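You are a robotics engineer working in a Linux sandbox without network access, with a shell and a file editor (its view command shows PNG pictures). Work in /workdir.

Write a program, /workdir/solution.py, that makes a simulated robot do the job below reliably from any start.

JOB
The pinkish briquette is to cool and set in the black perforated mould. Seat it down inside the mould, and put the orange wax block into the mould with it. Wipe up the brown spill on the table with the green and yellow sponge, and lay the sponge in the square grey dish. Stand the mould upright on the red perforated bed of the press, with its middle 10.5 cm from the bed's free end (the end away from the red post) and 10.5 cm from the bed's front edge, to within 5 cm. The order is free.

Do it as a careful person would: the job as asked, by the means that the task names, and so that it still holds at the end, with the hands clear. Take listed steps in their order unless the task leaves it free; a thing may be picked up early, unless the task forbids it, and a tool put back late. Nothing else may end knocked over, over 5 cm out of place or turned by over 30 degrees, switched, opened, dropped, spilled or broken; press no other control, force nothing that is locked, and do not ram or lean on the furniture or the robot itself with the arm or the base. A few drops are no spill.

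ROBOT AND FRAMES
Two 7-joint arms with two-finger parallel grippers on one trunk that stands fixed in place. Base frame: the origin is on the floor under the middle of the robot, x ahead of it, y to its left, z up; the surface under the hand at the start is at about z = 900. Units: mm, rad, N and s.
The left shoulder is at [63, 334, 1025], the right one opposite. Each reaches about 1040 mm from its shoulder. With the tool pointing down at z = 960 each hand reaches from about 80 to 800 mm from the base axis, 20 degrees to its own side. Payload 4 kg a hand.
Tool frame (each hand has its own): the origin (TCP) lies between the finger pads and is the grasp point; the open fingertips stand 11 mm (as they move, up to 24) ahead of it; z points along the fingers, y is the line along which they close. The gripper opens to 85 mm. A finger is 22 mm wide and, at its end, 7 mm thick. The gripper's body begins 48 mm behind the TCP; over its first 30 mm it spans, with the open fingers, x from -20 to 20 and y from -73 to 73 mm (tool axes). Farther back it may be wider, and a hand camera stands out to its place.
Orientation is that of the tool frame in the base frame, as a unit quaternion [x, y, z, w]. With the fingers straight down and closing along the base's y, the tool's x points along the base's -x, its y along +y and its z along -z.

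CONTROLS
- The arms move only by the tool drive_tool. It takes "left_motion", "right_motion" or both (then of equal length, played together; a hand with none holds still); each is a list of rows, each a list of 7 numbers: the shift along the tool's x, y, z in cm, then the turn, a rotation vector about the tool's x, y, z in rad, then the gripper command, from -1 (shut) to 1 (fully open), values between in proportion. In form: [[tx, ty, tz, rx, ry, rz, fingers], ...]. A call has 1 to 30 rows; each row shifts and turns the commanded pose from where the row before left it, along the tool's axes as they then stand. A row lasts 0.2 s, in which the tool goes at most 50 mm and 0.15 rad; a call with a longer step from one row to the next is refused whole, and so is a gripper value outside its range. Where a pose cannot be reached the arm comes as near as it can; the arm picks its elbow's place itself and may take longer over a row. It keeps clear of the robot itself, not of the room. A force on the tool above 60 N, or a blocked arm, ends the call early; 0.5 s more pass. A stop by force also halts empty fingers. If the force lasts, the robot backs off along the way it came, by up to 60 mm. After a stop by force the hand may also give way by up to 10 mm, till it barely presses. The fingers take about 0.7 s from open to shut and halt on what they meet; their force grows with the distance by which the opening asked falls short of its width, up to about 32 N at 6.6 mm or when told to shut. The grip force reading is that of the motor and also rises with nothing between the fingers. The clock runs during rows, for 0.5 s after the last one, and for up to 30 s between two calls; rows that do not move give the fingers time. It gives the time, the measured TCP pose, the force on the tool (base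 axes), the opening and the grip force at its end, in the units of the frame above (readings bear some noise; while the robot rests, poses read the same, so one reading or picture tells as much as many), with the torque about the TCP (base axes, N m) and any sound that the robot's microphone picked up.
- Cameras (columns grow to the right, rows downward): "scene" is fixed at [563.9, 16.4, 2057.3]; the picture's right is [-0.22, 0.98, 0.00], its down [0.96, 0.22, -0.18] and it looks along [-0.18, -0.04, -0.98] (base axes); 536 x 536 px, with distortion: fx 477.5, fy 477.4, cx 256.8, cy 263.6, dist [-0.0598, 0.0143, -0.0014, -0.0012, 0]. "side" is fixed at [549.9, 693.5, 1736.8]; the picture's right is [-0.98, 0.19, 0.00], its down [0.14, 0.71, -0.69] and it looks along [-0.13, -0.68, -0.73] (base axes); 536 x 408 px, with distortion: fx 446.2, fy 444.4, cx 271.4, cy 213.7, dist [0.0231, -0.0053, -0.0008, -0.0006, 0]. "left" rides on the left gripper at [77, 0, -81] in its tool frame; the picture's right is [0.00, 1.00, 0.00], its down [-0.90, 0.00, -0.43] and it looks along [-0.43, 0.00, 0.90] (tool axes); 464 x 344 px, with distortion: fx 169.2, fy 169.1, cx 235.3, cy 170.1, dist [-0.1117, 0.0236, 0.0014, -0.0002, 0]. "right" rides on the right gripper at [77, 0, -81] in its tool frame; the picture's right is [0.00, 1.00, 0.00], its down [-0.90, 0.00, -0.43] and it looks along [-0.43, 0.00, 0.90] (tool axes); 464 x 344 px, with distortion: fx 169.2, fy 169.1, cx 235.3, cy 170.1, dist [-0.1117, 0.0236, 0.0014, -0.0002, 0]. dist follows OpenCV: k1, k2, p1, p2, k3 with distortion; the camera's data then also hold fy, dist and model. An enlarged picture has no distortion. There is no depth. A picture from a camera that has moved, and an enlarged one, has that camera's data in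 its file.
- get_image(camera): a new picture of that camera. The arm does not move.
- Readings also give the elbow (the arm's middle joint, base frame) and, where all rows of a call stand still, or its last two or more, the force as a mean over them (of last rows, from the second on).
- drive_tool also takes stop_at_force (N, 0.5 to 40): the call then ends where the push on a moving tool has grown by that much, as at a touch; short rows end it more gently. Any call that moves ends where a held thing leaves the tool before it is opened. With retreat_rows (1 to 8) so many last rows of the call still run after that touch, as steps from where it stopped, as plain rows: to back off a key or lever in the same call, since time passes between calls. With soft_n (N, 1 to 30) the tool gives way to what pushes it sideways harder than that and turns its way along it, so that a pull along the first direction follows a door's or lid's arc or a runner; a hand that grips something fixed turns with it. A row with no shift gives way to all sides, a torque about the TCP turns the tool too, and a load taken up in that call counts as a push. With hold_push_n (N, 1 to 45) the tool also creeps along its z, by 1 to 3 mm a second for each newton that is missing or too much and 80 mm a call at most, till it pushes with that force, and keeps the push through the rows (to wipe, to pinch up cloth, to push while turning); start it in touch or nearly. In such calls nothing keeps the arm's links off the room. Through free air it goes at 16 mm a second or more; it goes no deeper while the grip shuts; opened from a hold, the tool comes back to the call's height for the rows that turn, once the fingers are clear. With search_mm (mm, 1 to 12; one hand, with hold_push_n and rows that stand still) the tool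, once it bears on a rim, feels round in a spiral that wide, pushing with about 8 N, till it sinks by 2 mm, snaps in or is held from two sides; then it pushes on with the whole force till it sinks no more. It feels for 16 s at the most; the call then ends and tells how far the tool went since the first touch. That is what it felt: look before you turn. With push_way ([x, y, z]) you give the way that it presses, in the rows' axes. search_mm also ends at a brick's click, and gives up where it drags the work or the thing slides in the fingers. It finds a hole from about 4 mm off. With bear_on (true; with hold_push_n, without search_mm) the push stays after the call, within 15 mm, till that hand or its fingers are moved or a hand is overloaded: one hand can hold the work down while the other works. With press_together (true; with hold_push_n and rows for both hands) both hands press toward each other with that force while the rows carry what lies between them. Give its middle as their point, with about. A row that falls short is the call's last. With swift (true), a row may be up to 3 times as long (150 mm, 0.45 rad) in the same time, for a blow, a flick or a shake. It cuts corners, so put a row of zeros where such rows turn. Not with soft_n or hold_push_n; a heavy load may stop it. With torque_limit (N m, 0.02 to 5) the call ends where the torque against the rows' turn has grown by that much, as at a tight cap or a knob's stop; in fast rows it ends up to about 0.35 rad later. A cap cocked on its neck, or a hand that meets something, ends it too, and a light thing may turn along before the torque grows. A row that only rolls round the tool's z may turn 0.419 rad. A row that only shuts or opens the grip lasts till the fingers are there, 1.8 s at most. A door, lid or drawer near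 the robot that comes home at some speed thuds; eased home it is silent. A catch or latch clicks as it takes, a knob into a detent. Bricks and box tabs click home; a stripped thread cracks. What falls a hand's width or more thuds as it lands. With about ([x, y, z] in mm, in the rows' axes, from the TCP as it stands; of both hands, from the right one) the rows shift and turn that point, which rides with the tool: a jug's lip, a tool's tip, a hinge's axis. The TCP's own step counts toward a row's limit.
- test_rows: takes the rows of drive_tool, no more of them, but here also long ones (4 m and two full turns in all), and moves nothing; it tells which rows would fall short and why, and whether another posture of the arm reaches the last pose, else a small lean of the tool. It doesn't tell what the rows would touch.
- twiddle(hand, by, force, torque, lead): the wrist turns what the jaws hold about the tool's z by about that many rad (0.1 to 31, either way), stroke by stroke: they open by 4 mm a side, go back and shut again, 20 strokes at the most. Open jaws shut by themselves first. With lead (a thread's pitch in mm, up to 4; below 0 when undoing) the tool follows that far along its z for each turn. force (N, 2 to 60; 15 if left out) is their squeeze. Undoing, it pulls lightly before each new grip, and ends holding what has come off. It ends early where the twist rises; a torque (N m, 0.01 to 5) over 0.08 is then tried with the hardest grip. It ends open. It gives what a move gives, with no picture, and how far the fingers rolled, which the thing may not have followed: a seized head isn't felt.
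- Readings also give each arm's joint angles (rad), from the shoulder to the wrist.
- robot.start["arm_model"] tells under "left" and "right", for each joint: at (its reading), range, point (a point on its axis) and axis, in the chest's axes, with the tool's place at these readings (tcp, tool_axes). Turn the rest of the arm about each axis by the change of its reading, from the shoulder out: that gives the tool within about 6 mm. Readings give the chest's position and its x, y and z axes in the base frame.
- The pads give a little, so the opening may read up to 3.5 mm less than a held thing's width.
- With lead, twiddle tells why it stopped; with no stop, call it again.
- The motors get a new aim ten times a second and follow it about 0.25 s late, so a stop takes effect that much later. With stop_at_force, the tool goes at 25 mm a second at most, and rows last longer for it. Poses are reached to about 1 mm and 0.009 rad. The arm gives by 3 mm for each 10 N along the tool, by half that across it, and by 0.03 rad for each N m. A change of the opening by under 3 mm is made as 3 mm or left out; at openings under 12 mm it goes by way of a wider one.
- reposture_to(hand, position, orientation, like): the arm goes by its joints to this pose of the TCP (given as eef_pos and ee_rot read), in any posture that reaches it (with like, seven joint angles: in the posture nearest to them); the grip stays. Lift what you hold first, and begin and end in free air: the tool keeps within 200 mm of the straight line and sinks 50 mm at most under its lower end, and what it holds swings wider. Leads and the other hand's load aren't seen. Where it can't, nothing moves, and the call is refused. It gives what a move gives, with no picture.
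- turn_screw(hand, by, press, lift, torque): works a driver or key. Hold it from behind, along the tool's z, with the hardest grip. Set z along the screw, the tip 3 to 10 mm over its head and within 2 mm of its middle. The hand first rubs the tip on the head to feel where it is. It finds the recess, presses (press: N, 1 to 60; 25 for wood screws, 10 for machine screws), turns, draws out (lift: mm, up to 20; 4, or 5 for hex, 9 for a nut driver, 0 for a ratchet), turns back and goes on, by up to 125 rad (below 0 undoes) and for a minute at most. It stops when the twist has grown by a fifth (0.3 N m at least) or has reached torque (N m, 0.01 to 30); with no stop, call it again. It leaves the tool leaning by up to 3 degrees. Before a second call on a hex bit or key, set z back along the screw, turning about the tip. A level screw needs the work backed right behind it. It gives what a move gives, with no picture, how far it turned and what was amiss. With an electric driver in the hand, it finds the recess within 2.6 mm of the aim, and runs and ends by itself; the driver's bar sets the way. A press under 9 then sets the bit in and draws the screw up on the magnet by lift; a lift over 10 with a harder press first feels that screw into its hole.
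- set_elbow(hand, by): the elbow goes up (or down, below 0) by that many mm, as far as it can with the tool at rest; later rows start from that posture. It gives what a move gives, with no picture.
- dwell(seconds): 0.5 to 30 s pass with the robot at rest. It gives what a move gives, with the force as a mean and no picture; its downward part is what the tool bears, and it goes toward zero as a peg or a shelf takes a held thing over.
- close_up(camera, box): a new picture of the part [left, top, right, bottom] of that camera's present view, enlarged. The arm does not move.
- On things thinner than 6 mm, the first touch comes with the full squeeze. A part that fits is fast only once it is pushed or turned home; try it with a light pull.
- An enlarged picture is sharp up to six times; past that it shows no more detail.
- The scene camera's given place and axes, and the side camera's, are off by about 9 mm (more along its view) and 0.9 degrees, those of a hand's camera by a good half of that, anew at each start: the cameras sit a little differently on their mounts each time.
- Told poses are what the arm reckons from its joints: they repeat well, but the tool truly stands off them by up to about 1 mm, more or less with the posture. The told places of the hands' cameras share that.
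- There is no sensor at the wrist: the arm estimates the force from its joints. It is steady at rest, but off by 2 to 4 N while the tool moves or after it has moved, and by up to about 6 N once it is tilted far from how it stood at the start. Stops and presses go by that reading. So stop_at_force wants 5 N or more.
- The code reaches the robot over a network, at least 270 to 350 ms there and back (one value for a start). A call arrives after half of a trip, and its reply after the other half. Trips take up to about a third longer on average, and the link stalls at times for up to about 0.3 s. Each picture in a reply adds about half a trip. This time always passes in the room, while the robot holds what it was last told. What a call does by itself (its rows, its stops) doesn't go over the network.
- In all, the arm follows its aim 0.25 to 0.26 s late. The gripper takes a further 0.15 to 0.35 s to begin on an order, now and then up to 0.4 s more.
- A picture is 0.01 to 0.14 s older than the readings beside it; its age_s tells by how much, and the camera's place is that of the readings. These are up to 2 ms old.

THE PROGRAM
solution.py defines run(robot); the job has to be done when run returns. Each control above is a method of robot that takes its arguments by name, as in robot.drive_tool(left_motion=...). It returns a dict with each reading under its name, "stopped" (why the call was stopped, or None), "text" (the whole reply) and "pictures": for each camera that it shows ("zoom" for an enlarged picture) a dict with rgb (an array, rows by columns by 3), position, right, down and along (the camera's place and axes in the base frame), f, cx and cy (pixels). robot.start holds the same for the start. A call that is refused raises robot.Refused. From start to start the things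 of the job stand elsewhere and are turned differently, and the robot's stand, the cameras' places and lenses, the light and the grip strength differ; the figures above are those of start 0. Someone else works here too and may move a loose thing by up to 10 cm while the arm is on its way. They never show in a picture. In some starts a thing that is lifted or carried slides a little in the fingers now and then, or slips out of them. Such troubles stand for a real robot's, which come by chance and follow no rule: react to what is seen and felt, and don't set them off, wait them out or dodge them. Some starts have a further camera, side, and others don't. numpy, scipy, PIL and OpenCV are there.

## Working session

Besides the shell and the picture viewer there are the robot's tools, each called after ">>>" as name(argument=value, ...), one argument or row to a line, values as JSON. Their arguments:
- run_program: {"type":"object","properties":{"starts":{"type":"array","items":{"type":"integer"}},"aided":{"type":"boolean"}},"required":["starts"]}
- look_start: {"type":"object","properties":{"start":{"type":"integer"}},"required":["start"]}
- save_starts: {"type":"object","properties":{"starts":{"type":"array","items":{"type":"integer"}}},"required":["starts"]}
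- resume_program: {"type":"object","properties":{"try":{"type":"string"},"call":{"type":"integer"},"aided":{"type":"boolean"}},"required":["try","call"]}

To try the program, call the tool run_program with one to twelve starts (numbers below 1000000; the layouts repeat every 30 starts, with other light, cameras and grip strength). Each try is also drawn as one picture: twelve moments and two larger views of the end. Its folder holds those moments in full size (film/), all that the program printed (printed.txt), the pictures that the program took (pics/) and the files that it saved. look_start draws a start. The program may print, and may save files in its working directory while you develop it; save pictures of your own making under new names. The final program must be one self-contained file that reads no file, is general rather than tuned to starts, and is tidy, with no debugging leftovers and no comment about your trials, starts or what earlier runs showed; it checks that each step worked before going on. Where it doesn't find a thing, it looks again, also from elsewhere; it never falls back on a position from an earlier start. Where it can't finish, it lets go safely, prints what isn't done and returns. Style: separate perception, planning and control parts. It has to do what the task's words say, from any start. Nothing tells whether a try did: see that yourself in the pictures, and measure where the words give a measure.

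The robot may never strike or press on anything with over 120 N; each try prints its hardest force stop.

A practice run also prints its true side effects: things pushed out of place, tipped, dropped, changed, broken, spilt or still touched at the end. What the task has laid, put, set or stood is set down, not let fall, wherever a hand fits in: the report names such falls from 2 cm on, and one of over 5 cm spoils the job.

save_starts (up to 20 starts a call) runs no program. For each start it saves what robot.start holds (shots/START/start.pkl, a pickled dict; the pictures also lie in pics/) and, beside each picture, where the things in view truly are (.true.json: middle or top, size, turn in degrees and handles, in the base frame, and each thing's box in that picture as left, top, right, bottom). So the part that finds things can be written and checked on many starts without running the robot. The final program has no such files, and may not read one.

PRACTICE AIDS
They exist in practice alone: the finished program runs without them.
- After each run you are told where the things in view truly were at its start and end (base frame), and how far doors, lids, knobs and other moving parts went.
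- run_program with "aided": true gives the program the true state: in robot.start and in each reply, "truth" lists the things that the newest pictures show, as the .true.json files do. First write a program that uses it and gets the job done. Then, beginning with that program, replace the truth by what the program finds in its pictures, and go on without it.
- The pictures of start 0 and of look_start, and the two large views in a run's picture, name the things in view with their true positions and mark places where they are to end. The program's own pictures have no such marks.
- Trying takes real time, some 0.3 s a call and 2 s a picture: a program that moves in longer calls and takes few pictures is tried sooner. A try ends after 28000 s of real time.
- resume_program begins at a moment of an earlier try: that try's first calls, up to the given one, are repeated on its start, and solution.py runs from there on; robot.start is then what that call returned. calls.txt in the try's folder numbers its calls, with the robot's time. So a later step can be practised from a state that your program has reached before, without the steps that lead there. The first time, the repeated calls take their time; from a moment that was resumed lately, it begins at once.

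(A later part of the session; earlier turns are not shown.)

>>> run_program(
  starts=[150,158,159,160,161,162,163,164,165,166,167,168],
  aided=true,
)

```text
start 150: the program ran to its end; ended at 384 s after 213 calls; force stops 0; side effects: none; picture: runs/032_start150/film.png
truly, at the start (base frame, mm): wet paper briquette middle [287.0, 326.0, 928.0], turned -7.0 degrees; briquette mould middle [401.0, 49.0, 950.0], turned -94.0 degrees; wax block middle [490.0, 250.0, 911.0], turned -90.0 degrees; sponge middle [273.0, -99.0, 916.0]; clip dish middle [516.0, -374.0, 912.0], turned 11.0 degrees; press loading bed top [680.0, 155.0, 945.0], turned -90.0 degrees; briquette press ram middle [680.0, -95.0, 1092.0], slid to 0.0 (shut -2.0, open 50.0); briquette press lever middle [680.0, 90.0, 1324.0], turned to -0.0 degrees (shut 0.0, open 38.0); rubber glove middle [510.0, 513.0, 1028.0], its own corners [[547.0, 567.0, 973.0], [555.0, 469.0, 973.0], [485.0, 480.0, 952.0], [474.0, 558.0, 975.0]], 35% lying open
truly, at the end (base frame, mm): wet paper briquette middle [676.0, 154.0, 977.0], turned 89.0 degrees; briquette mould middle [675.0, 175.0, 995.0], turned -90.0 degrees; wax block middle [676.0, 153.0, 1017.0], turned 179.0 degrees; sponge middle [514.0, -374.0, 920.0]; clip dish middle [516.0, -374.0, 912.0], turned 11.0 degrees; press loading bed top [680.0, 155.0, 945.0], turned -90.0 degrees; rubber glove middle [510.0, 513.0, 1028.0], its own corners [[547.0, 567.0, 973.0], [555.0, 469.0, 973.0], [485.0, 480.0, 952.0], [474.0, 558.0, 975.0]], 35% lying open; pulp wad middle [615.0, 550.0, 952.0], turned -54.0 degrees; wax marker middle [562.0, -624.0, 913.0], turned -158.0 degrees; pulp wad middle [645.0, 455.0, 952.0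], turned -83.0 degrees
truly, parts that move: briquette press ram slides from -2 (shut) to 50 (open) mm: 0 at the start, 0 to 0 on the way, 0 at the end; briquette press lever turns from 0 (shut) to 38 (open) degrees: -0 at the start, -0 to -0 on the way, -0 at the end; wipes tub lid turns from 0 (shut) to 120 (open) degrees: -0 at the start, -0 to -0 on the way, -0 at the end

start 158: the program ran to its end; ended at 450 s after 226 calls; force stops 0; side effects: none; picture: runs/032_start158/film.png
truly, at the start (base frame, mm): wet paper briquette middle [390.0, 320.0, 928.0], turned 0.0 degrees; briquette mould middle [313.0, 59.0, 950.0], turned 2.0 degrees; wax block middle [490.0, 250.0, 911.0], turned -90.0 degrees; sponge middle [314.0, -291.0, 916.0]; clip dish middle [374.0, -440.0, 912.0], turned 105.0 degrees; press loading bed top [680.0, 155.0, 945.0], turned -90.0 degrees; briquette press ram middle [680.0, -95.0, 1092.0], slid to 0.0 (shut -2.0, open 50.0); briquette press lever middle [680.0, 90.0, 1324.0], turned to -0.0 degrees (shut 0.0, open 38.0)
truly, at the end (base frame, mm): wet paper briquette middle [674.0, 174.0, 977.0], turned -90.0 degrees; briquette mould middle [676.0, 153.0, 995.0], turned 90.0 degrees; wax block middle [678.0, 175.0, 1017.0], turned 0.0 degrees; sponge middle [374.0, -440.0, 920.0]; clip dish middle [374.0, -440.0, 912.0], turned 105.0 degrees; press loading bed top [680.0, 155.0, 945.0], turned -90.0 degrees; rubber glove middle [510.0, 513.0, 1028.0], its own corners [[547.0, 567.0, 973.0], [555.0, 469.0, 973.0], [485.0, 480.0, 952.0], [475.0, 558.0, 975.0]], 35% lying open; rubber glove middle [545.0, 642.0, 1026.0], its own corners [[547.0, 695.0, 979.0], [490.0, 617.0, 981.0], [545.0,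 589.0, 959.0], [592.0, 654.0, 942.0]], 33% lying open; pulp wad middle [615.0, 550.0, 952.0], turned -54.0 degrees; wax marker middle [562.0, -624.0, 913.0], turned -158.0 degrees; pulp wad middle [645.0, 455.0, 952.0], turned -83.0 degrees
truly, parts that move: briquette press ram slides from -2 (shut) to 50 (open) mm: 0 at the start, 0 to 0 on the way, 0 at the end; briquette press lever turns from 0 (shut) to 38 (open) degrees: -0 at the start, -0 to -0 on the way, -0 at the end

start 159: the program ran to its end; ended at 418 s after 218 calls; force stops 0; side effects: none; picture: runs/032_start159/film.png
truly, at the start (base frame, mm): wet paper briquette middle [490.0, 320.0, 928.0], turned 0.0 degrees; briquette mould middle [427.0, 57.0, 950.0], turned 5.0 degrees; wax block middle [590.0, 250.0, 911.0], turned -90.0 degrees; sponge middle [403.0, -382.0, 916.0]; clip dish middle [622.0, -355.0, 912.0], turned -20.0 degrees; press loading bed top [780.0, 155.0, 945.0], turned -90.0 degrees; briquette press ram middle [780.0, -95.0, 1092.0], slid to 0.0 (shut -2.0, open 50.0)
truly, at the end (base frame, mm): wet paper briquette middle [776.0, 171.0, 977.0], turned -91.0 degrees; briquette mould middle [777.0, 153.0, 995.0], turned 90.0 degrees; wax block middle [778.0, 174.0, 1017.0], turned 179.0 degrees; sponge middle [619.0, -355.0, 920.0]; clip dish middle [622.0, -355.0, 912.0], turned -20.0 degrees; press loading bed top [780.0, 155.0, 945.0], turned -90.0 degrees; rubber glove middle [610.0, 513.0, 1028.0], its own corners [[647.0, 567.0, 973.0], [655.0, 469.0, 973.0], [585.0, 480.0, 952.0], [574.0, 558.0, 975.0]], 35% lying open; rubber glove middle [645.0, 642.0, 1026.0], its own corners [[646.0, 695.0, 979.0], [590.0, 617.0, 981.0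], [645.0, 589.0, 959.0], [692.0, 654.0, 942.0]], 32% lying open
truly, parts that move: briquette press ram slides from -2 (shut) to 50 (open) mm: 0 at the start, 0 to 0 on the way, 0 at the end; briquette press lever turns from 0 (shut) to 38 (open) degrees: -0 at the start, -0 to -0 on the way, -0 at the end

start 160: the program ran to its end; ended at 468 s after 235 calls; force stops 0; side effects: none; picture: runs/032_start160/film.png
truly, at the start (base frame, mm): wet paper briquette middle [440.0, 270.0, 928.0], turned 0.0 degrees; briquette mould middle [457.0, 39.0, 950.0], turned 101.0 degrees; wax block middle [540.0, 200.0, 911.0], turned -90.0 degrees; sponge middle [372.0, -350.0, 916.0]; clip dish middle [504.0, -526.0, 912.0], turned -167.0 degrees; press loading bed top [730.0, 105.0, 945.0], turned -90.0 degrees; briquette press lever middle [730.0, 40.0, 1324.0], turned to -0.0 degrees (shut 0.0, open 38.0); rubber glove middle [560.0, 463.0, 1028.0], its own corners [[597.0, 517.0, 973.0], [605.0, 419.0, 973.0], [535.0, 430.0, 952.0], [524.0, 508.0, 975.0]], 35% lying open; briquette press ram middle [730.0, -145.0, 1092.0], slid to 0.0 (shut -2.0, open 50.0)
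truly, at the end (base frame, mm): wet paper briquette middle [724.0, 128.0, 977.0], turned -90.0 degrees; briquette mould middle [723.0, 105.0, 995.0], turned 90.0 degrees; wax block middle [723.0, 126.0, 1017.0], turned 180.0 degrees; sponge middle [507.0, -525.0, 920.0]; clip dish middle [503.0, -526.0, 912.0], turned -167.0 degrees; rubber glove middle [560.0, 463.0, 1028.0], its own corners [[597.0, 517.0, 973.0], [605.0, 419.0, 973.0], [535.0, 430.0, 952.0], [524.0, 508.0, 975.0]], 35% lying open; rubber glove middle [595.0, 592.0, 1026.0], its own corners [[596.0, 645.0, 979.0], [540.0, 567.0, 981.0], [595.0, 539.0, 959.0], [642.0, 604.0, 942.0]], 32% lying open
truly, parts that move: briquette press lever turns from 0 (shut) to 38 (open) degrees: -0 at the start, -0 to -0 on the way, -0 at the end; briquette press ram slides from -2 (shut) to 50 (open) mm: 0 at the start, 0 to 0 on the way, 0 at the end; wipes tub lid turns from 0 (shut) to 120 (open) degrees: -0 at the start, -0 to -0 on the way, -0 at the end

start 161: the program ran to its end; ended at 542 s after 247 calls; force stops 0; side effects: none; picture: runs/032_start161/film.png
truly, at the start (base frame, mm): wet paper briquette middle [371.0, 417.0, 928.0], turned 13.0 degrees; briquette mould middle [450.0, 80.0, 950.0], turned 0.0 degrees; wax block middle [540.0, 250.0, 911.0], turned -90.0 degrees; sponge middle [420.0, -427.0, 916.0]; clip dish middle [665.0, -375.0, 912.0], turned 58.0 degrees; press loading bed top [730.0, 155.0, 945.0], turned -90.0 degrees; briquette press ram middle [730.0, -95.0, 1092.0], slid to 0.0 (shut -2.0, open 50.0); briquette press lever middle [730.0, 90.0, 1324.0], turned to -0.0 degrees (shut 0.0, open 38.0); rubber glove middle [560.0, 513.0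, 1028.0], its own corners [[597.0, 567.0, 973.0], [605.0, 469.0, 973.0], [535.0, 480.0, 952.0], [524.0, 558.0, 975.0]], 35% lying open
truly, at the end (base frame, mm): wet paper briquette middle [728.0, 169.0, 977.0], turned 90.0 degrees; briquette mould middle [726.0, 152.0, 995.0], turned 90.0 degrees; wax block middle [727.0, 170.0, 1017.0], turned 179.0 degrees; sponge middle [666.0, -375.0, 920.0]; clip dish middle [665.0, -375.0, 912.0], turned 58.0 degrees; rubber glove middle [560.0, 513.0, 1028.0], its own corners [[597.0, 567.0, 973.0], [605.0, 469.0, 973.0], [535.0, 480.0, 952.0], [524.0, 558.0, 975.0]], 35% lying open; rubber glove middle [595.0, 642.0, 1026.0], its own corners [[596.0, 695.0, 979.0], [540.0, 617.0, 981.0], [595.0, 589.0, 959.0], [642.0, 654.0, 942.0]], 32% lying open
truly, parts that move: briquette press ram slides from -2 (shut) to 50 (open) mm: 0 at the start, 0 to 0 on the way, 0 at the end; briquette press lever turns from 0 (shut) to 38 (open) degrees: -0 at the start, -0 to -0 on the way, -0 at the end; wipes tub lid turns from 0 (shut) to 120 (open) degrees: -0 at the start, -0 to -0 on the way, -0 at the end

start 162: the program ran to its end; ended at 407 s after 215 calls; force stops 0; side effects: none; picture: runs/032_start162/film.png
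truly, at the start (base frame, mm): wet paper briquette middle [402.0, 291.0, 928.0], turned -178.0 degrees; briquette mould middle [520.0, 80.0, 950.0], turned -178.0 degrees; wax block middle [590.0, 250.0, 911.0], turned -90.0 degrees; sponge middle [479.0, -398.0, 916.0]; clip dish middle [720.0, -380.0, 912.0], turned -121.0 degrees; press loading bed top [780.0, 155.0, 945.0], turned -90.0 degrees; briquette press ram middle [780.0, -95.0, 1092.0], slid to 0.0 (shut -2.0, open 50.0)
truly, at the end (base frame, mm): wet paper briquette middle [776.0, 150.0, 977.0], turned -89.0 degrees; briquette mould middle [777.0, 172.0, 995.0], turned -90.0 degrees; wax block middle [778.0, 151.0, 1017.0], turned -180.0 degrees; sponge middle [719.0, -380.0, 920.0]; clip dish middle [720.0, -380.0, 912.0], turned -121.0 degrees; press loading bed top [780.0, 155.0, 945.0], turned -90.0 degrees; rubber glove middle [610.0, 513.0, 1028.0], its own corners [[647.0, 567.0, 973.0], [655.0, 469.0, 973.0], [585.0, 480.0, 952.0], [574.0, 558.0, 975.0]], 35% lying open; rubber glove middle [645.0, 642.0, 1026.0], its own corners [[646.0, 695.0, 979.0], [590.0, 617.0, 981.0], [645.0, 589.0, 959.0], [692.0, 654.0, 942.0]], 32% lying open
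truly, parts that move: briquette press ram slides from -2 (shut) to 50 (open) mm: 0 at the start, 0 to 0 on the way, 0 at the end; briquette press lever turns from 0 (shut) to 38 (open) degrees: -0 at the start, -0 to -0 on the way, -0 at the end

start 163: the program ran to its end; ended at 383 s after 213 calls; force stops 0; side effects: none; picture: runs/032_start163/film.png
truly, at the start (base frame, mm): wet paper briquette middle [343.0, 317.0, 928.0], turned 156.0 degrees; briquette mould middle [406.0, 79.0, 950.0], turned -85.0 degrees; wax block middle [540.0, 300.0, 911.0], turned -90.0 degrees; sponge middle [339.0, -266.0, 916.0]; clip dish middle [666.0, -352.0, 912.0], turned -25.0 degrees; press loading bed top [730.0, 205.0, 945.0], turned -90.0 degrees; briquette press lever middle [730.0, 140.0, 1324.0], turned to -0.0 degrees (shut 0.0, open 38.0); briquette press ram middle [730.0, -45.0, 1092.0], slid to 0.0 (shut -2.0, open 50.0)
truly, at the end (base frame, mm): wet paper briquette middle [728.0, 201.0, 977.0], turned 90.0 degrees; briquette mould middle [725.0, 223.0, 995.0], turned -90.0 degrees; wax block middle [727.0, 201.0, 1017.0], turned 179.0 degrees; sponge middle [666.0, -352.0, 920.0]; clip dish middle [666.0, -352.0, 912.0], turned -25.0 degrees; press loading bed top [730.0, 205.0, 945.0], turned -90.0 degrees; rubber glove middle [560.0, 563.0, 1028.0], its own corners [[597.0, 617.0, 973.0], [605.0, 519.0, 973.0], [535.0, 530.0, 952.0], [524.0, 608.0, 975.0]], 35% lying open; rubber glove middle [595.0, 692.0, 1026.0], its own corners [[596.0, 745.0, 979.0], [540.0, 667.0, 981.0], [595.0, 639.0, 959.0], [642.0, 704.0, 942.0]], 32% lying open
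truly, parts that move: briquette press lever turns from 0 (shut) to 38 (open) degrees: -0 at the start, -0 to -0 on the way, -0 at the end; briquette press ram slides from -2 (shut) to 50 (open) mm: 0 at the start, 0 to 0 on the way, 0 at the end; wipes tub lid turns from 0 (shut) to 120 (open) degrees: -0 at the start, -0 to -0 on the way, -0 at the end

start 164: the program ran to its end; ended at 437 s after 235 calls; force stops 0; side effects: none; picture: runs/032_start164/film.png
truly, at the start (base frame, mm): wet paper briquette middle [341.0, 403.0, 928.0], turned 15.0 degrees; briquette mould middle [427.0, 131.0, 950.0], turned -1.0 degrees; wax block middle [540.0, 300.0, 911.0], turned -90.0 degrees; sponge middle [531.0, -276.0, 916.0]; clip dish middle [538.0, -419.0, 912.0], turned 25.0 degrees; press loading bed top [730.0, 205.0, 945.0], turned -90.0 degrees; briquette press ram middle [730.0, -45.0, 1092.0], slid to 0.0 (shut -2.0, open 50.0); briquette press lever middle [730.0, 140.0, 1324.0], turned to -0.0 degrees (shut 0.0, open 38.0)
truly, at the end (base frame, mm): wet paper briquette middle [729.0, 227.0, 977.0], turned 91.0 degrees; briquette mould middle [727.0, 205.0, 995.0], turned 90.0 degrees; wax block middle [727.0, 225.0, 1017.0], turned 180.0 degrees; sponge middle [540.0, -418.0, 920.0]; clip dish middle [538.0, -419.0, 912.0], turned 25.0 degrees; press loading bed top [730.0, 205.0, 945.0], turned -90.0 degrees; rubber glove middle [560.0, 563.0, 1028.0], its own corners [[597.0, 617.0, 973.0], [605.0, 519.0, 973.0], [535.0, 530.0, 952.0], [524.0, 608.0, 975.0]], 35% lying open; rubber glove middle [595.0, 692.0, 1026.0], its own corners [[596.0, 745.0, 979.0], [540.0, 667.0, 981.0], [595.0, 639.0, 959.0], [642.0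, 704.0, 942.0]], 32% lying open
truly, parts that move: briquette press ram slides from -2 (shut) to 50 (open) mm: 0 at the start, 0 to 0 on the way, 0 at the end; briquette press lever turns from 0 (shut) to 38 (open) degrees: -0 at the start, -0 to -0 on the way, -0 at the end; wipes tub lid turns from 0 (shut) to 120 (open) degrees: -0 at the start, -0 to -0 on the way, -0 at the end

start 165: the program ran to its end; ended at 389 s after 213 calls; force stops 0; side effects: none; picture: runs/032_start165/film.png
truly, at the start (base frame, mm): wet paper briquette middle [369.0, 399.0, 928.0], turned -170.0 degrees; briquette mould middle [435.0, 157.0, 950.0], turned 93.0 degrees; wax block middle [540.0, 300.0, 911.0], turned -90.0 degrees; sponge middle [391.0, -287.0, 916.0]; clip dish middle [609.0, -415.0, 912.0], turned -125.0 degrees; press loading bed top [730.0, 205.0, 945.0], turned -90.0 degrees; briquette press ram middle [730.0, -45.0, 1092.0], slid to 0.0 (shut -2.0, open 50.0); briquette press lever middle [730.0, 140.0, 1324.0], turned to -0.0 degrees (shut 0.0, open 38.0)
truly, at the end (base frame, mm): wet paper briquette middle [725.0, 224.0, 977.0], turned -90.0 degrees; briquette mould middle [724.0, 205.0, 995.0], turned 90.0 degrees; wax block middle [726.0, 226.0, 1017.0], turned -180.0 degrees; sponge middle [608.0, -415.0, 920.0]; clip dish middle [609.0, -415.0, 912.0], turned -125.0 degrees; press loading bed top [730.0, 205.0, 945.0], turned -90.0 degrees; rubber glove middle [560.0, 563.0, 1028.0], its own corners [[597.0, 617.0, 973.0], [605.0, 519.0, 973.0], [535.0, 530.0, 952.0], [524.0, 608.0, 975.0]], 35% lying open; rubber glove middle [595.0, 692.0, 1026.0], its own corners [[596.0, 745.0, 979.0], [540.0, 667.0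, 981.0], [595.0, 639.0, 959.0], [642.0, 704.0, 942.0]], 32% lying open
truly, parts that move: briquette press ram slides from -2 (shut) to 50 (open) mm: 0 at the start, 0 to 0 on the way, 0 at the end; briquette press lever turns from 0 (shut) to 38 (open) degrees: -0 at the start, -0 to -0 on the way, -0 at the end; wipes tub lid turns from 0 (shut) to 120 (open) degrees: -0 at the start, -0 to -0 on the way, -0 at the end

start 166: the program ran to its end; ended at 431 s after 227 calls; force stops 0; side effects: none; picture: runs/032_start166/film.png
truly, at the start (base frame, mm): wet paper briquette middle [490.0, 320.0, 928.0], turned 0.0 degrees; briquette mould middle [500.0, 80.0, 950.0], turned 0.0 degrees; wax block middle [590.0, 250.0, 911.0], turned -90.0 degrees; sponge middle [527.0, -274.0, 916.0]; clip dish middle [724.0, -367.0, 912.0], turned -57.0 degrees; press loading bed top [780.0, 155.0, 945.0], turned -90.0 degrees; briquette press lever middle [780.0, 90.0, 1324.0], turned to -0.0 degrees (shut 0.0, open 38.0); briquette press ram middle [780.0, -95.0, 1092.0], slid to 0.0 (shut -2.0, open 50.0)
truly, at the end (base frame, mm): wet paper briquette middle [780.0, 172.0, 977.0], turned -91.0 degrees; briquette mould middle [781.0, 153.0, 995.0], turned 90.0 degrees; wax block middle [783.0, 173.0, 1017.0], turned 180.0 degrees; sponge middle [722.0, -367.0, 920.0]; clip dish middle [724.0, -367.0, 912.0], turned -57.0 degrees; rubber glove middle [610.0, 513.0, 1028.0], its own corners [[647.0, 567.0, 973.0], [655.0, 469.0, 973.0], [585.0, 480.0, 952.0], [574.0, 558.0, 975.0]], 35% lying open; rubber glove middle [645.0, 642.0, 1026.0], its own corners [[646.0, 695.0, 979.0], [590.0, 617.0, 981.0], [645.0, 589.0, 959.0], [692.0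, 654.0, 942.0]], 32% lying open
truly, parts that move: briquette press lever turns from 0 (shut) to 38 (open) degrees: -0 at the start, -0 to -0 on the way, -0 at the end; briquette press ram slides from -2 (shut) to 50 (open) mm: 0 at the start, 0 to 0 on the way, 0 at the end; wipes tub lid turns from 0 (shut) to 120 (open) degrees: -0 at the start, -0 to -0 on the way, -0 at the end

start 167: the program ran to its end; ended at 395 s after 215 calls; force stops 0; side effects: none; picture: runs/032_start167/film.png
truly, at the start (base frame, mm): wet paper briquette middle [440.0, 320.0, 928.0], turned 0.0 degrees; briquette mould middle [472.0, 87.0, 950.0], turned 177.0 degrees; wax block middle [540.0, 250.0, 911.0], turned -90.0 degrees; sponge middle [330.0, -194.0, 916.0]; clip dish middle [566.0, -414.0, 912.0], turned 21.0 degrees; press loading bed top [730.0, 155.0, 945.0], turned -90.0 degrees; briquette press ram middle [730.0, -95.0, 1092.0], slid to 0.0 (shut -2.0, open 50.0); briquette press lever middle [730.0, 90.0, 1324.0], turned to -0.0 degrees (shut 0.0, open 38.0); rubber glove middle [560.0, 513.0, 1028.0], its own corners [[597.0, 567.0, 973.0], [605.0, 469.0, 973.0], [535.0, 480.0, 952.0], [524.0, 558.0, 975.0]], 35% lying open
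truly, at the end (base frame, mm): wet paper briquette middle [724.0, 151.0, 977.0], turned -90.0 degrees; briquette mould middle [725.0, 174.0, 995.0], turned -90.0 degrees; wax block middle [727.0, 153.0, 1017.0], turned 180.0 degrees; sponge middle [565.0, -415.0, 920.0]; clip dish middle [566.0, -414.0, 912.0], turned 21.0 degrees; press loading bed top [730.0, 155.0, 945.0], turned -90.0 degrees; rubber glove middle [560.0, 513.0, 1028.0], its own corners [[597.0, 567.0, 973.0], [605.0, 469.0, 973.0], [535.0, 480.0, 952.0], [524.0, 558.0, 975.0]], 35% lying open; rubber glove middle [595.0, 642.0, 1026.0], its own corners [[596.0, 695.0, 979.0], [539.0, 617.0, 981.0], [595.0, 589.0, 959.0], [642.0, 654.0, 942.0]], 32% lying open
truly, parts that move: briquette press ram slides from -2 (shut) to 50 (open) mm: 0 at the start, 0 to 0 on the way, 0 at the end; briquette press lever turns from 0 (shut) to 38 (open) degrees: -0 at the start, -0 to -0 on the way, -0 at the end; wipes tub lid turns from 0 (shut) to 120 (open) degrees: -0 at the start, -0 to -0 on the way, -0 at the end

start 168: the program ran to its end; ended at 477 s after 242 calls; force stops 0; side effects: none; picture: runs/032_start168/film.png
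truly, at the start (base frame, mm): wet paper briquette middle [390.0, 320.0, 928.0], turned 0.0 degrees; briquette mould middle [400.0, 80.0, 950.0], turned 0.0 degrees; wax block middle [490.0, 250.0, 911.0], turned -90.0 degrees; sponge middle [287.0, -329.0, 916.0]; clip dish middle [626.0, -445.0, 912.0], turned 134.0 degrees; press loading bed top [680.0, 155.0, 945.0], turned -90.0 degrees; briquette press lever middle [680.0, 90.0, 1324.0], turned to -0.0 degrees (shut 0.0, open 38.0); briquette press ram middle [680.0, -95.0, 1092.0], slid to 0.0 (shut -2.0, open 50.0); rubber glove middle [510.0, 513.0, 1028.0], its own corners [[547.0, 567.0, 973.0], [555.0, 469.0, 973.0], [485.0, 480.0, 952.0], [474.0, 558.0, 975.0]], 35% lying open
truly, at the end (base frame, mm): wet paper briquette middle [675.0, 173.0, 977.0], turned -92.0 degrees; briquette mould middle [675.0, 153.0, 995.0], turned 89.0 degrees; wax block middle [675.0, 172.0, 1017.0], turned -1.0 degrees; sponge middle [628.0, -445.0, 920.0]; clip dish middle [626.0, -445.0, 912.0], turned 134.0 degrees; press loading bed top [680.0, 155.0, 945.0], turned -90.0 degrees; rubber glove middle [510.0, 513.0, 1028.0], its own corners [[547.0, 567.0, 973.0], [555.0, 469.0, 973.0], [485.0, 480.0, 952.0], [475.0, 558.0, 975.0]], 35% lying open; rubber glove middle [545.0, 641.0, 1026.0], its own corners [[547.0, 695.0, 979.0], [490.0, 617.0, 981.0], [545.0, 589.0, 959.0], [592.0, 654.0, 942.0]], 33% lying open; pulp wad middle [615.0, 550.0, 952.0], turned -54.0 degrees; wax marker middle [562.0, -624.0, 913.0], turned -158.0 degrees; pulp wad middle [645.0, 455.0, 952.0], turned -83.0 degrees
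truly, parts that move: briquette press lever turns from 0 (shut) to 38 (open) degrees: -0 at the start, -0 to -0 on the way, -0 at the end; briquette press ram slides from -2 (shut) to 50 (open) mm: 0 at the start, 0 to 0 on the way, 0 at the end; wipes tub lid turns from 0 (shut) to 120 (open) degrees: -0 at the start, -0 to -0 on the way, -0 at the end
```

```bash
cd /workdir; ls; ls dev dev/src; wc -l dev/src/*.py dev/final.py; ls runs | tail -20
```

```text
dev
log.txt
pics
runs
shots
solution.py
start0
dev:
build.sh
cache_010_start2.pkl
cache_010_start3.pkl
cache_011_start30.pkl
cache_011_start31.pkl
cache_011_start34.pkl
cache_011_start35.pkl
cache_011_start36.pkl
cache_011_start37.pkl
cache_011_start38.pkl
cache_011_start40.pkl
cache_011_start41.pkl
cache_011_start43.pkl
cal.pkl
cal0.py
col.py
data.py
e1.py
e2.py
e3.py
e4.py
e5.py
e6.py
ed.py
final.py
fk.py
inject.py
lg.py
lib0.py
lib1.py
m.png
m0.png
m1.png
m2.png
mb.pkl
mb.py
mkinj.py
mont.py
mv.py
off.py
quiet.py
r2.py
rec.py
show.py
src
src_012
src_bak1
src_bak2
t1.py
t10.py
t11.py
t12.py
t13.py
t14.py
t15.py
t16.py
t17.py
t18.py
t2.py
t20.py
t21.py
t22.py
t23.py
t24.py
t25.py
t26.py
t27.py
t28.py
t3.py
t4.py
t5.py
t6.py
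t7.py
t8.py
t9.py
tab.py
wrap.py

dev/src:
a_head.py
b_perception.py
c_planning.py
d_control.py
e_job.py
   174 dev/src/a_head.py
   452 dev/src/b_perception.py
   207 dev/src/c_planning.py
   154 dev/src/d_control.py
   401 dev/src/e_job.py
  1388 dev/final.py
  2776 total
031_start151
031_start152
031_start153
031_start154
031_start155
031_start156
031_start157
031_start74
032_start150
032_start158
032_start159
032_start160
032_start161
032_start162
032_start163
032_start164
032_start165
032_start166
032_start167
032_start168
```

```bash
cd /workdir; cat dev/src/a_head.py dev/src/c_planning.py
```

```text
"""Stand the mould on the press, fill it with the briquette and the wax, and wipe up the spill.

Lengths are in mm and angles in degrees, in the base frame unless a name says otherwise.
The parts are: shared geometry, perception, planning, control, and the job itself.
"""
import itertools
from collections import Counter
from contextlib import suppress
from dataclasses import dataclass, replace

import cv2
import numpy as np
from scipy.optimize import least_squares
from scipy.spatial import Delaunay
from scipy.spatial.transform import Rotation

# ======================================================================================
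# Geometry and the things of the job
# ======================================================================================

TABLE = 900.0
UP = np.array([0.0, 0.0, 1.0])

# Colours are ranges of (log red/green, log blue/green, log green), less those of the table's wood.
WOOD = [((-0.09, 0.14), (-0.25, 0.13), (-0.9, 0.7))]
BLACK = [((-0.6, 0.25), (0.0, 0.8), (-9.0, -1.05))]
DARK = [((-0.6, -0.05), (0.16, 0.8), (-9.0, -0.45)), ((-0.6, 0.25), (0.0, 0.8), (-9.0, -1.4))]
GLOOM = [((-0.6, 0.5), (0.0, 0.8), (-9.0, -1.9))]
GREY = [((-0.36, -0.17), (0.24, 0.46), (-1.0, 0.6))]
PINK = [((-0.16, -0.03), (0.13, 0.285), (-1.0, 0.6))]
SHADED_PINK = [((-0.16, 0.02), (0.1, 0.3), (-1.3, 0.6))]
ORANGE = [((-0.06, 0.22), (-1.0, -0.28), (-0.8, 0.8))]
GREEN = [((-1.05, -0.45), (-0.35, 0.15), (-1.3, 0.2))]
YELLOW = [((-0.5, -0.08), (-2.5, -0.2), (-1.2, 0.9))]
RED = [((0.35, 2.0), (0.0, 0.6), (-1.9, 0.3))]
BLUE = [((-1.2, -0.42), (0.3, 0.7), (-0.6, 0.9))]
BROWN = [((0.04, 0.17), (-0.33, -0.1), (-0.6, -0.08))]


@dataclass(frozen=True, eq=False)
class Thing:
    """A box-like thing: length, width and height, the radius of its edges, and its colours."""
    name: str
    size: tuple
    rounding: float
    colours: list
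    edge_colours: list = None
    content_colours: tuple = ()


MOULD = Thing("mould", (195, 95, 100), 1.5, BLACK, DARK, SHADED_PINK + ORANGE)
BRIQUETTE = Thing("briquette", (178, 80, 57), 8, PINK)
WAX = Thing("wax block", (50, 35, 22), 3, ORANGE)
SPONGE = Thing("sponge", (91, 63, 33), 3, GREEN + YELLOW)
DISH = Thing("dish", (136, 136, 25), 4, GREY, None, GREEN + YELLOW)
BED = Thing("press bed", (483, 213, 45), 0, RED)

MOULD_WALL, DISH_FLOOR = 4.0, 5.0
HANDLE_CORNER = np.array([50.0, 80.0, 30.0])    # from the mould's middle; its width axis points to the handle
HANDLE_REACH = 40.0
TUB_RADIUS, TUB_RIM, TUB_TOP = 200.0, TABLE + 185, TABLE + 240
GOAL_MARGIN = 105.0
FINGER_HALF_WIDTH = 11.0


def direction(angle):
    return np.array([np.cos(np.radians(angle)), np.sin(np.radians(angle)), 0.0])


def bearing(vector):
    return float(np.degrees(np.arctan2(vector[1], vector[0])))


def turn(axis, angle):
    return Rotation.from_euler(axis, angle, degrees=True).as_matrix()


def nearest_turn(angle, wanted, period=180.0):
    """The angle, give or take whole periods, that lies nearest to the wanted one."""
    return angle + period * round((wanted - angle) / period)


def at_height(point, z):
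    return np.array([point[0], point[1], z], float)


def flat_distance(a, b):
    return float(np.hypot(a[0] - b[0], a[1] - b[1]))


@dataclass(frozen=True, eq=False)
class Box:
    """Where a thing is: its middle, and its length, width and height axes as columns."""
    thing: Thing
    centre: np.ndarray
    axes: np.ndarray

    @classmethod
    def standing(cls, thing, point, yaw, support):
        return cls(thing, at_height(point, support + thing.size[2] / 2), turn("z", yaw))

    @property
    def half(self):
        return np.array(self.thing.size) / 2

    @property
    def yaw(self):
        return bearing(self.axes[:, 0])

    @property
    def top(self):
        return float(self.centre[2] + np.abs(self.axes[2]) @ self.half)

    @property
    def bottom(self):
        return float(self.centre[2] - np.abs(self.axes[2]) @ self.half)

    @property
    def corners(self):
        return self.to_base(np.array(list(itertools.product((-1, 1), repeat=3))) * self.half)

    def to_base(self, local):
        return self.centre + np.asarray(local, float) @ self.axes.T

    def to_local(self, points):
        return (np.asarray(points, float) - self.centre) @ self.axes

    def covers(self, points, margin=0.0):
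        """Whether the points lie over the thing's outline, widened by the margin."""
        return np.all(np.abs(self.to_local(points)[..., :2]) <= self.half[:2] + margin, axis=-1)

    def distance(self, points):
        return np.linalg.norm(np.maximum(np.abs(self.to_local(points)) - self.half, 0), axis=-1)

    def matches(self, other, along, across, angle):
        """Whether the other box lies in this one's place, to within these margins."""
        period = 90 if self.half[0] == self.half[1] else 180
        offset = np.abs(self.to_local(other.centre))
        twist = abs(nearest_turn(other.yaw, self.yaw, period) - self.yaw)
        return offset[0] <= along and offset[1] <= across and twist <= angle

    def moved(self, shift=(0, 0, 0), spin=(0, 0, 0)):
        """The box shifted along and turned about its own axes."""
        rotation = Rotation.from_rotvec(spin, degrees=True).as_matrix()
        return Box(self.thing, self.to_base(shift), self.axes @ rotation)

    def facing_like(self, other):
        """The box, turned half round if its width axis points against the other's."""
        return self if self.axes[:, 1] @ other.axes[:, 1] >= 0 else self.moved(spin=(0, 0, 180))


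@dataclass(frozen=True, eq=False)
class Tub:
    """The round tub beside the press, taken to be as high as its handles all round."""
    centre: np.ndarray

    def distance(self, points):
        aside = np.linalg.norm(points[..., :2] - self.centre[:2], axis=-1) - TUB_RADIUS
        return np.hypot(np.maximum(aside, 0), np.maximum(points[..., 2] - TUB_TOP, 0))


def fingertip_lead(opening):
    """How far the fingertips stand ahead of the TCP."""
    return float(np.interp(opening, [0, 25, 50, 70, 80, 85], [24, 23.5, 20.5, 16, 13, 11]))


class Setback(Exception):
    """A step did not go as planned."""


class OutOfReach(Setback):
    """The arm could not get to a pose."""


# ======================================================================================
# Planning
# ======================================================================================

OUTWARD = {"left": 1, "right": -1}
SHOULDER = np.array([63.0, 334.0, 1025.0])
UPPER_ARM, FOREARM, WRIST_BEHIND_TCP = 421.0, 314.0, 310.0
EASY_REACH, EASY_BEND, EASY_TWIST = 690.0, 105.0, 120.0
HAND_SPHERES = np.array([           # x, y, z and radius, in the tool's axes
    (0, 50, -35, 24), (0, -50, -35, 24), (0, 0, -90, 45), (77, 0, -81, 25), (55, 0, -178, 40),
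    (0, 0, -150, 45), (0, 0, -200, 45), (0, 0, -250, 50), (0, 0, -310, 55)], float)
TRANSIT = TABLE + 180               # at this height an empty hand clears all that stands on the table
ALOFT = TABLE + 280                 # at this height the arm may swing into another posture
LANE = 270.0                        # hands move sideways this far in front of the bed's middle
PRESS_HEAD = Thing("press head", (180, 213, 265), 0, RED)


@dataclass(frozen=True, eq=False)
class Pose:
    """The fingers point down, leaning toward the heading by the tilt, and close across the heading."""
    position: np.ndarray
    heading: float
    tilt: float

    @property
    def axes(self):
        return turn("z", self.heading) @ np.diag([1.0, -1.0, -1.0]) @ turn("y", self.tilt)

    @property
    def height(self):
        return float(self.position[2])

    def at(self, position):
        return replace(self, position=np.array(position, float))

    def at_height(self, z):
        return self.at(at_height(self.position, z))

    def shifted(self, ahead=0.0, aside=0.0, up=0.0):
        return self.at(self.position + turn("z", self.heading) @ [ahead, aside, up])


@dataclass(frozen=True)
class Grip:
    """How a thing is taken: between the jaws across its width, or by one of its long walls."""
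    tilt: float
    depth: float        # of the fingertips below the thing's top
    open_to: float
    shut_to: float
    width: float        # the opening while it is held
    release_to: float
    landing_force: float
    aside: float = 0.0  # of the jaws from the thing's middle, along its width axis


GRIPS = {
    MOULD: Grip(tilt=30, depth=46, open_to=40, shut_to=0, width=4, release_to=25, landing_force=12, aside=-46),
    BRIQUETTE: Grip(tilt=35, depth=17, open_to=85, shut_to=0, width=80, release_to=85, landing_force=6),
    WAX: Grip(tilt=30, depth=12, open_to=60, shut_to=0, width=35, release_to=48, landing_force=6),
    SPONGE: Grip(tilt=12, depth=23, open_to=80, shut_to=44, width=46, release_to=72, landing_force=5),
}


@dataclass(frozen=True, eq=False)
class Load:
    """A held thing: where it was taken from, and where its middle lies in the tool's axes."""
    origin: Box
    taken_at: Pose
    offset: np.ndarray

    @property
    def grip(self):
        return GRIPS[self.origin.thing]

    @property
    def hang(self):
        """How far its underside lies below the TCP."""
        return self.taken_at.height - self.origin.bottom

    def box(self, tool):
        """Where it is with the tool at this pose."""
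        rotation = tool.axes @ self.taken_at.axes.T
        return Box(self.origin.thing, tool.position + tool.axes @ self.offset, rotation @ self.origin.axes)

    def standing(self, point, heading, support):
        """The pose in which it stands with its middle on this point of the support."""
        pose = Pose(at_height(point, support + self.origin.half[2]), heading, self.grip.tilt)
        return pose.at(pose.position - pose.axes @ self.offset)


class Press:
    """The press's bed, the mould's goal on it, and the ways that keep clear of its head and lever."""

    def __init__(self, bed):
        self.bed = bed
        along, across = bed.axes[:, 0], bed.axes[:, 1]
        self.inward = across if across @ bed.centre > 0 else -across
        self.heading = bearing(self.inward)
        self.goal = at_height(bed.centre + (bed.half[0] - GOAL_MARGIN) * along
                              - (bed.half[1] - GOAL_MARGIN) * self.inward, bed.top)
        self.head = Box.standing(PRESS_HEAD, bed.centre - (bed.half[0] - 70) * along, bed.yaw, TABLE)

    def goal_for(self, mould):
        """The goal of the mould's box: a handle on the side of the free end counts as part of the mould."""
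        along = self.bed.axes[:, 0]
        return self.goal - (HANDLE_REACH / 2 * along if mould.axes[:, 1] @ along > 0 else 0)

    def in_lane(self, pose):
        depth = (pose.position - self.bed.centre) @ self.inward
        return pose.at(pose.position - max(depth + LANE, 0.0) * self.inward)

    def clear_height(self, pose):
        """The height at which an empty hand here clears all that may stand under it."""
        return self.bed.top + MOULD.size[2] + 65 if self.bed.covers(pose.position, 40) else TRANSIT

    def route(self, start, goal, height):
        """Up to the height, out in front of the press, along it, and in and down to the goal."""
        rising, sinking = (pose.at_height(max(pose.height, height)) for pose in (start, goal))
        if flat_distance(start.position, goal.position) < 150 and abs(start.heading - goal.heading) < 45:
            level = max(start.height, goal.height)
            return [start.at_height(level), goal.at_height(level), goal]
        corner = self.in_lane(sinking)
        return [rising, self.in_lane(rising), corner.at_height(min(rising.height, sinking.height)),
                corner, sinking, goal]


def survey_poses(side):
    """Poses with varied turns and tilts, to see the table and to calibrate the hand's camera by."""
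    out = OUTWARD[side]
    return [Pose(np.array([x, out * y, TABLE + z]), out * heading, tilt) for x, y, z, heading, tilt in (
        (350, 225, 280, -90, 25), (380, 225, 250, -30, -5), (350, 285, 270, 80, 15),
        (400, 225, 280, 20, 50), (420, 190, 280, -10, 30))]


def parking_pose(side):
    out = OUTWARD[side]
    return Pose(np.array([280.0, out * 450.0, TABLE + 300]), -out * 90.0, 0.0)


def grasp_pose(box, heading):
    grip = GRIPS[box.thing]
    middle = box.to_base([0, grip.aside, box.half[2] - grip.depth / 2])
    pose = Pose(middle, heading, grip.tilt)
    lead = fingertip_lead(grip.width) - grip.depth / 2 / np.cos(np.radians(grip.tilt))
    return pose.at(middle - lead * pose.axes[:, 2])


def touch_pose(box, heading):
    """The pose in which the shut fingertips touch the middle of the thing's top."""
    pose = Pose(at_height(box.centre, box.top), heading, 25.0)
    edge = FINGER_HALF_WIDTH * np.sin(np.radians(pose.tilt))
    return pose.at(pose.position - fingertip_lead(0) * pose.axes[:, 2] + edge * UP)


def look_pose(box, heading, load=None):
    """A pose from which the hand's camera sees the whole outline of the thing, past what the hand holds."""
    if load is None:
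        pose = Pose(at_height(box.centre, box.top), heading, 25.0)
        return pose.shifted(ahead=-25, up=65 if box.bottom > TABLE + 20 else 110)
    return Pose(at_height(box.centre, box.top), heading, load.grip.tilt).shifted(ahead=-110, up=100)


def spill_look_pose(side, spill, heading, load=None):
    """A pose from which the hand's camera sees the whole spill, past what the hand holds."""
    pose = Pose(at_height(spill.mean(axis=0), TRANSIT), heading, 20.0).shifted(ahead=-25)
    return replace(pose, tilt=load.grip.tilt).shifted(aside=140 * OUTWARD[side], up=-40) if load else pose


def reach_and_bend(side, pose):
    """How far the wrist is from the shoulder, and how far it is bent with the elbow at its best."""
    span = pose.position - WRIST_BEHIND_TCP * pose.axes[:, 2] - SHOULDER * [1, OUTWARD[side], 1]
    reach = np.linalg.norm(span)
    by_the_elbow = np.arccos(np.clip((FOREARM ** 2 + reach ** 2 - UPPER_ARM ** 2) / (2 * FOREARM * reach), -1, 1))
    return reach, np.degrees(np.arccos(span @ pose.axes[:, 2] / reach) - by_the_elbow)


def awkwardness(side, pose, obstacles):
    """A cost for a pose that comes near other things, stretches the arm, or bends or twists the wrist."""
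    centres, radii = pose.position + HAND_SPHERES[:, :3] @ pose.axes.T, HAND_SPHERES[:, 3]
    gaps = np.array([np.min(obstacle.distance(centres) - radii) for obstacle in obstacles])
    reach, bend = reach_and_bend(side, pose)
    excess = [25 - gaps.min(), reach - EASY_REACH, bend - EASY_BEND, abs(pose.heading) - EASY_TWIST]
    return np.maximum(excess, 0) @ [3, 2, 5, 5] + 0.05 * np.maximum(120 - gaps, 0).sum()


def choose_heading(side, box, load, obstacles):
    """Of the headings along the box, the least awkward to look at it and take it, or to set the load in it."""
    def cost(heading):
        poses = [look_pose(box, heading, load)]
        if load or box.thing in GRIPS:
            low = load.standing(box.centre, heading, box.bottom) if load else grasp_pose(box, heading)
            poses += [low.at_height(poses[0].height), low]
        return 0.1 * abs(heading + 8 * OUTWARD[side]) + sum(awkwardness(side, pose, obstacles) for pose in poses)

    period = 90 if box.half[0] == box.half[1] else 180
    return min((nearest_turn(box.yaw + angle, 0.0, 360) for angle in range(0, 360, period)), key=cost)


def wiping_strokes(spill, heading):
    """The corners of a path to and fro that takes the sponge over the whole spill."""
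    axes = turn("z", heading)
    low, high = np.min(spill @ axes, axis=0), np.max(spill @ axes, axis=0)
    ends = [low[0] - 12, high[0] + 12]
    lanes = np.linspace(low[1] + 5, high[1] - 5, int(np.ceil((high[1] - low[1]) / 35)) + 1)
    return [axes @ [end, lane, TABLE] for index, lane in enumerate(lanes) for end in ends[::(-1) ** index]]
```

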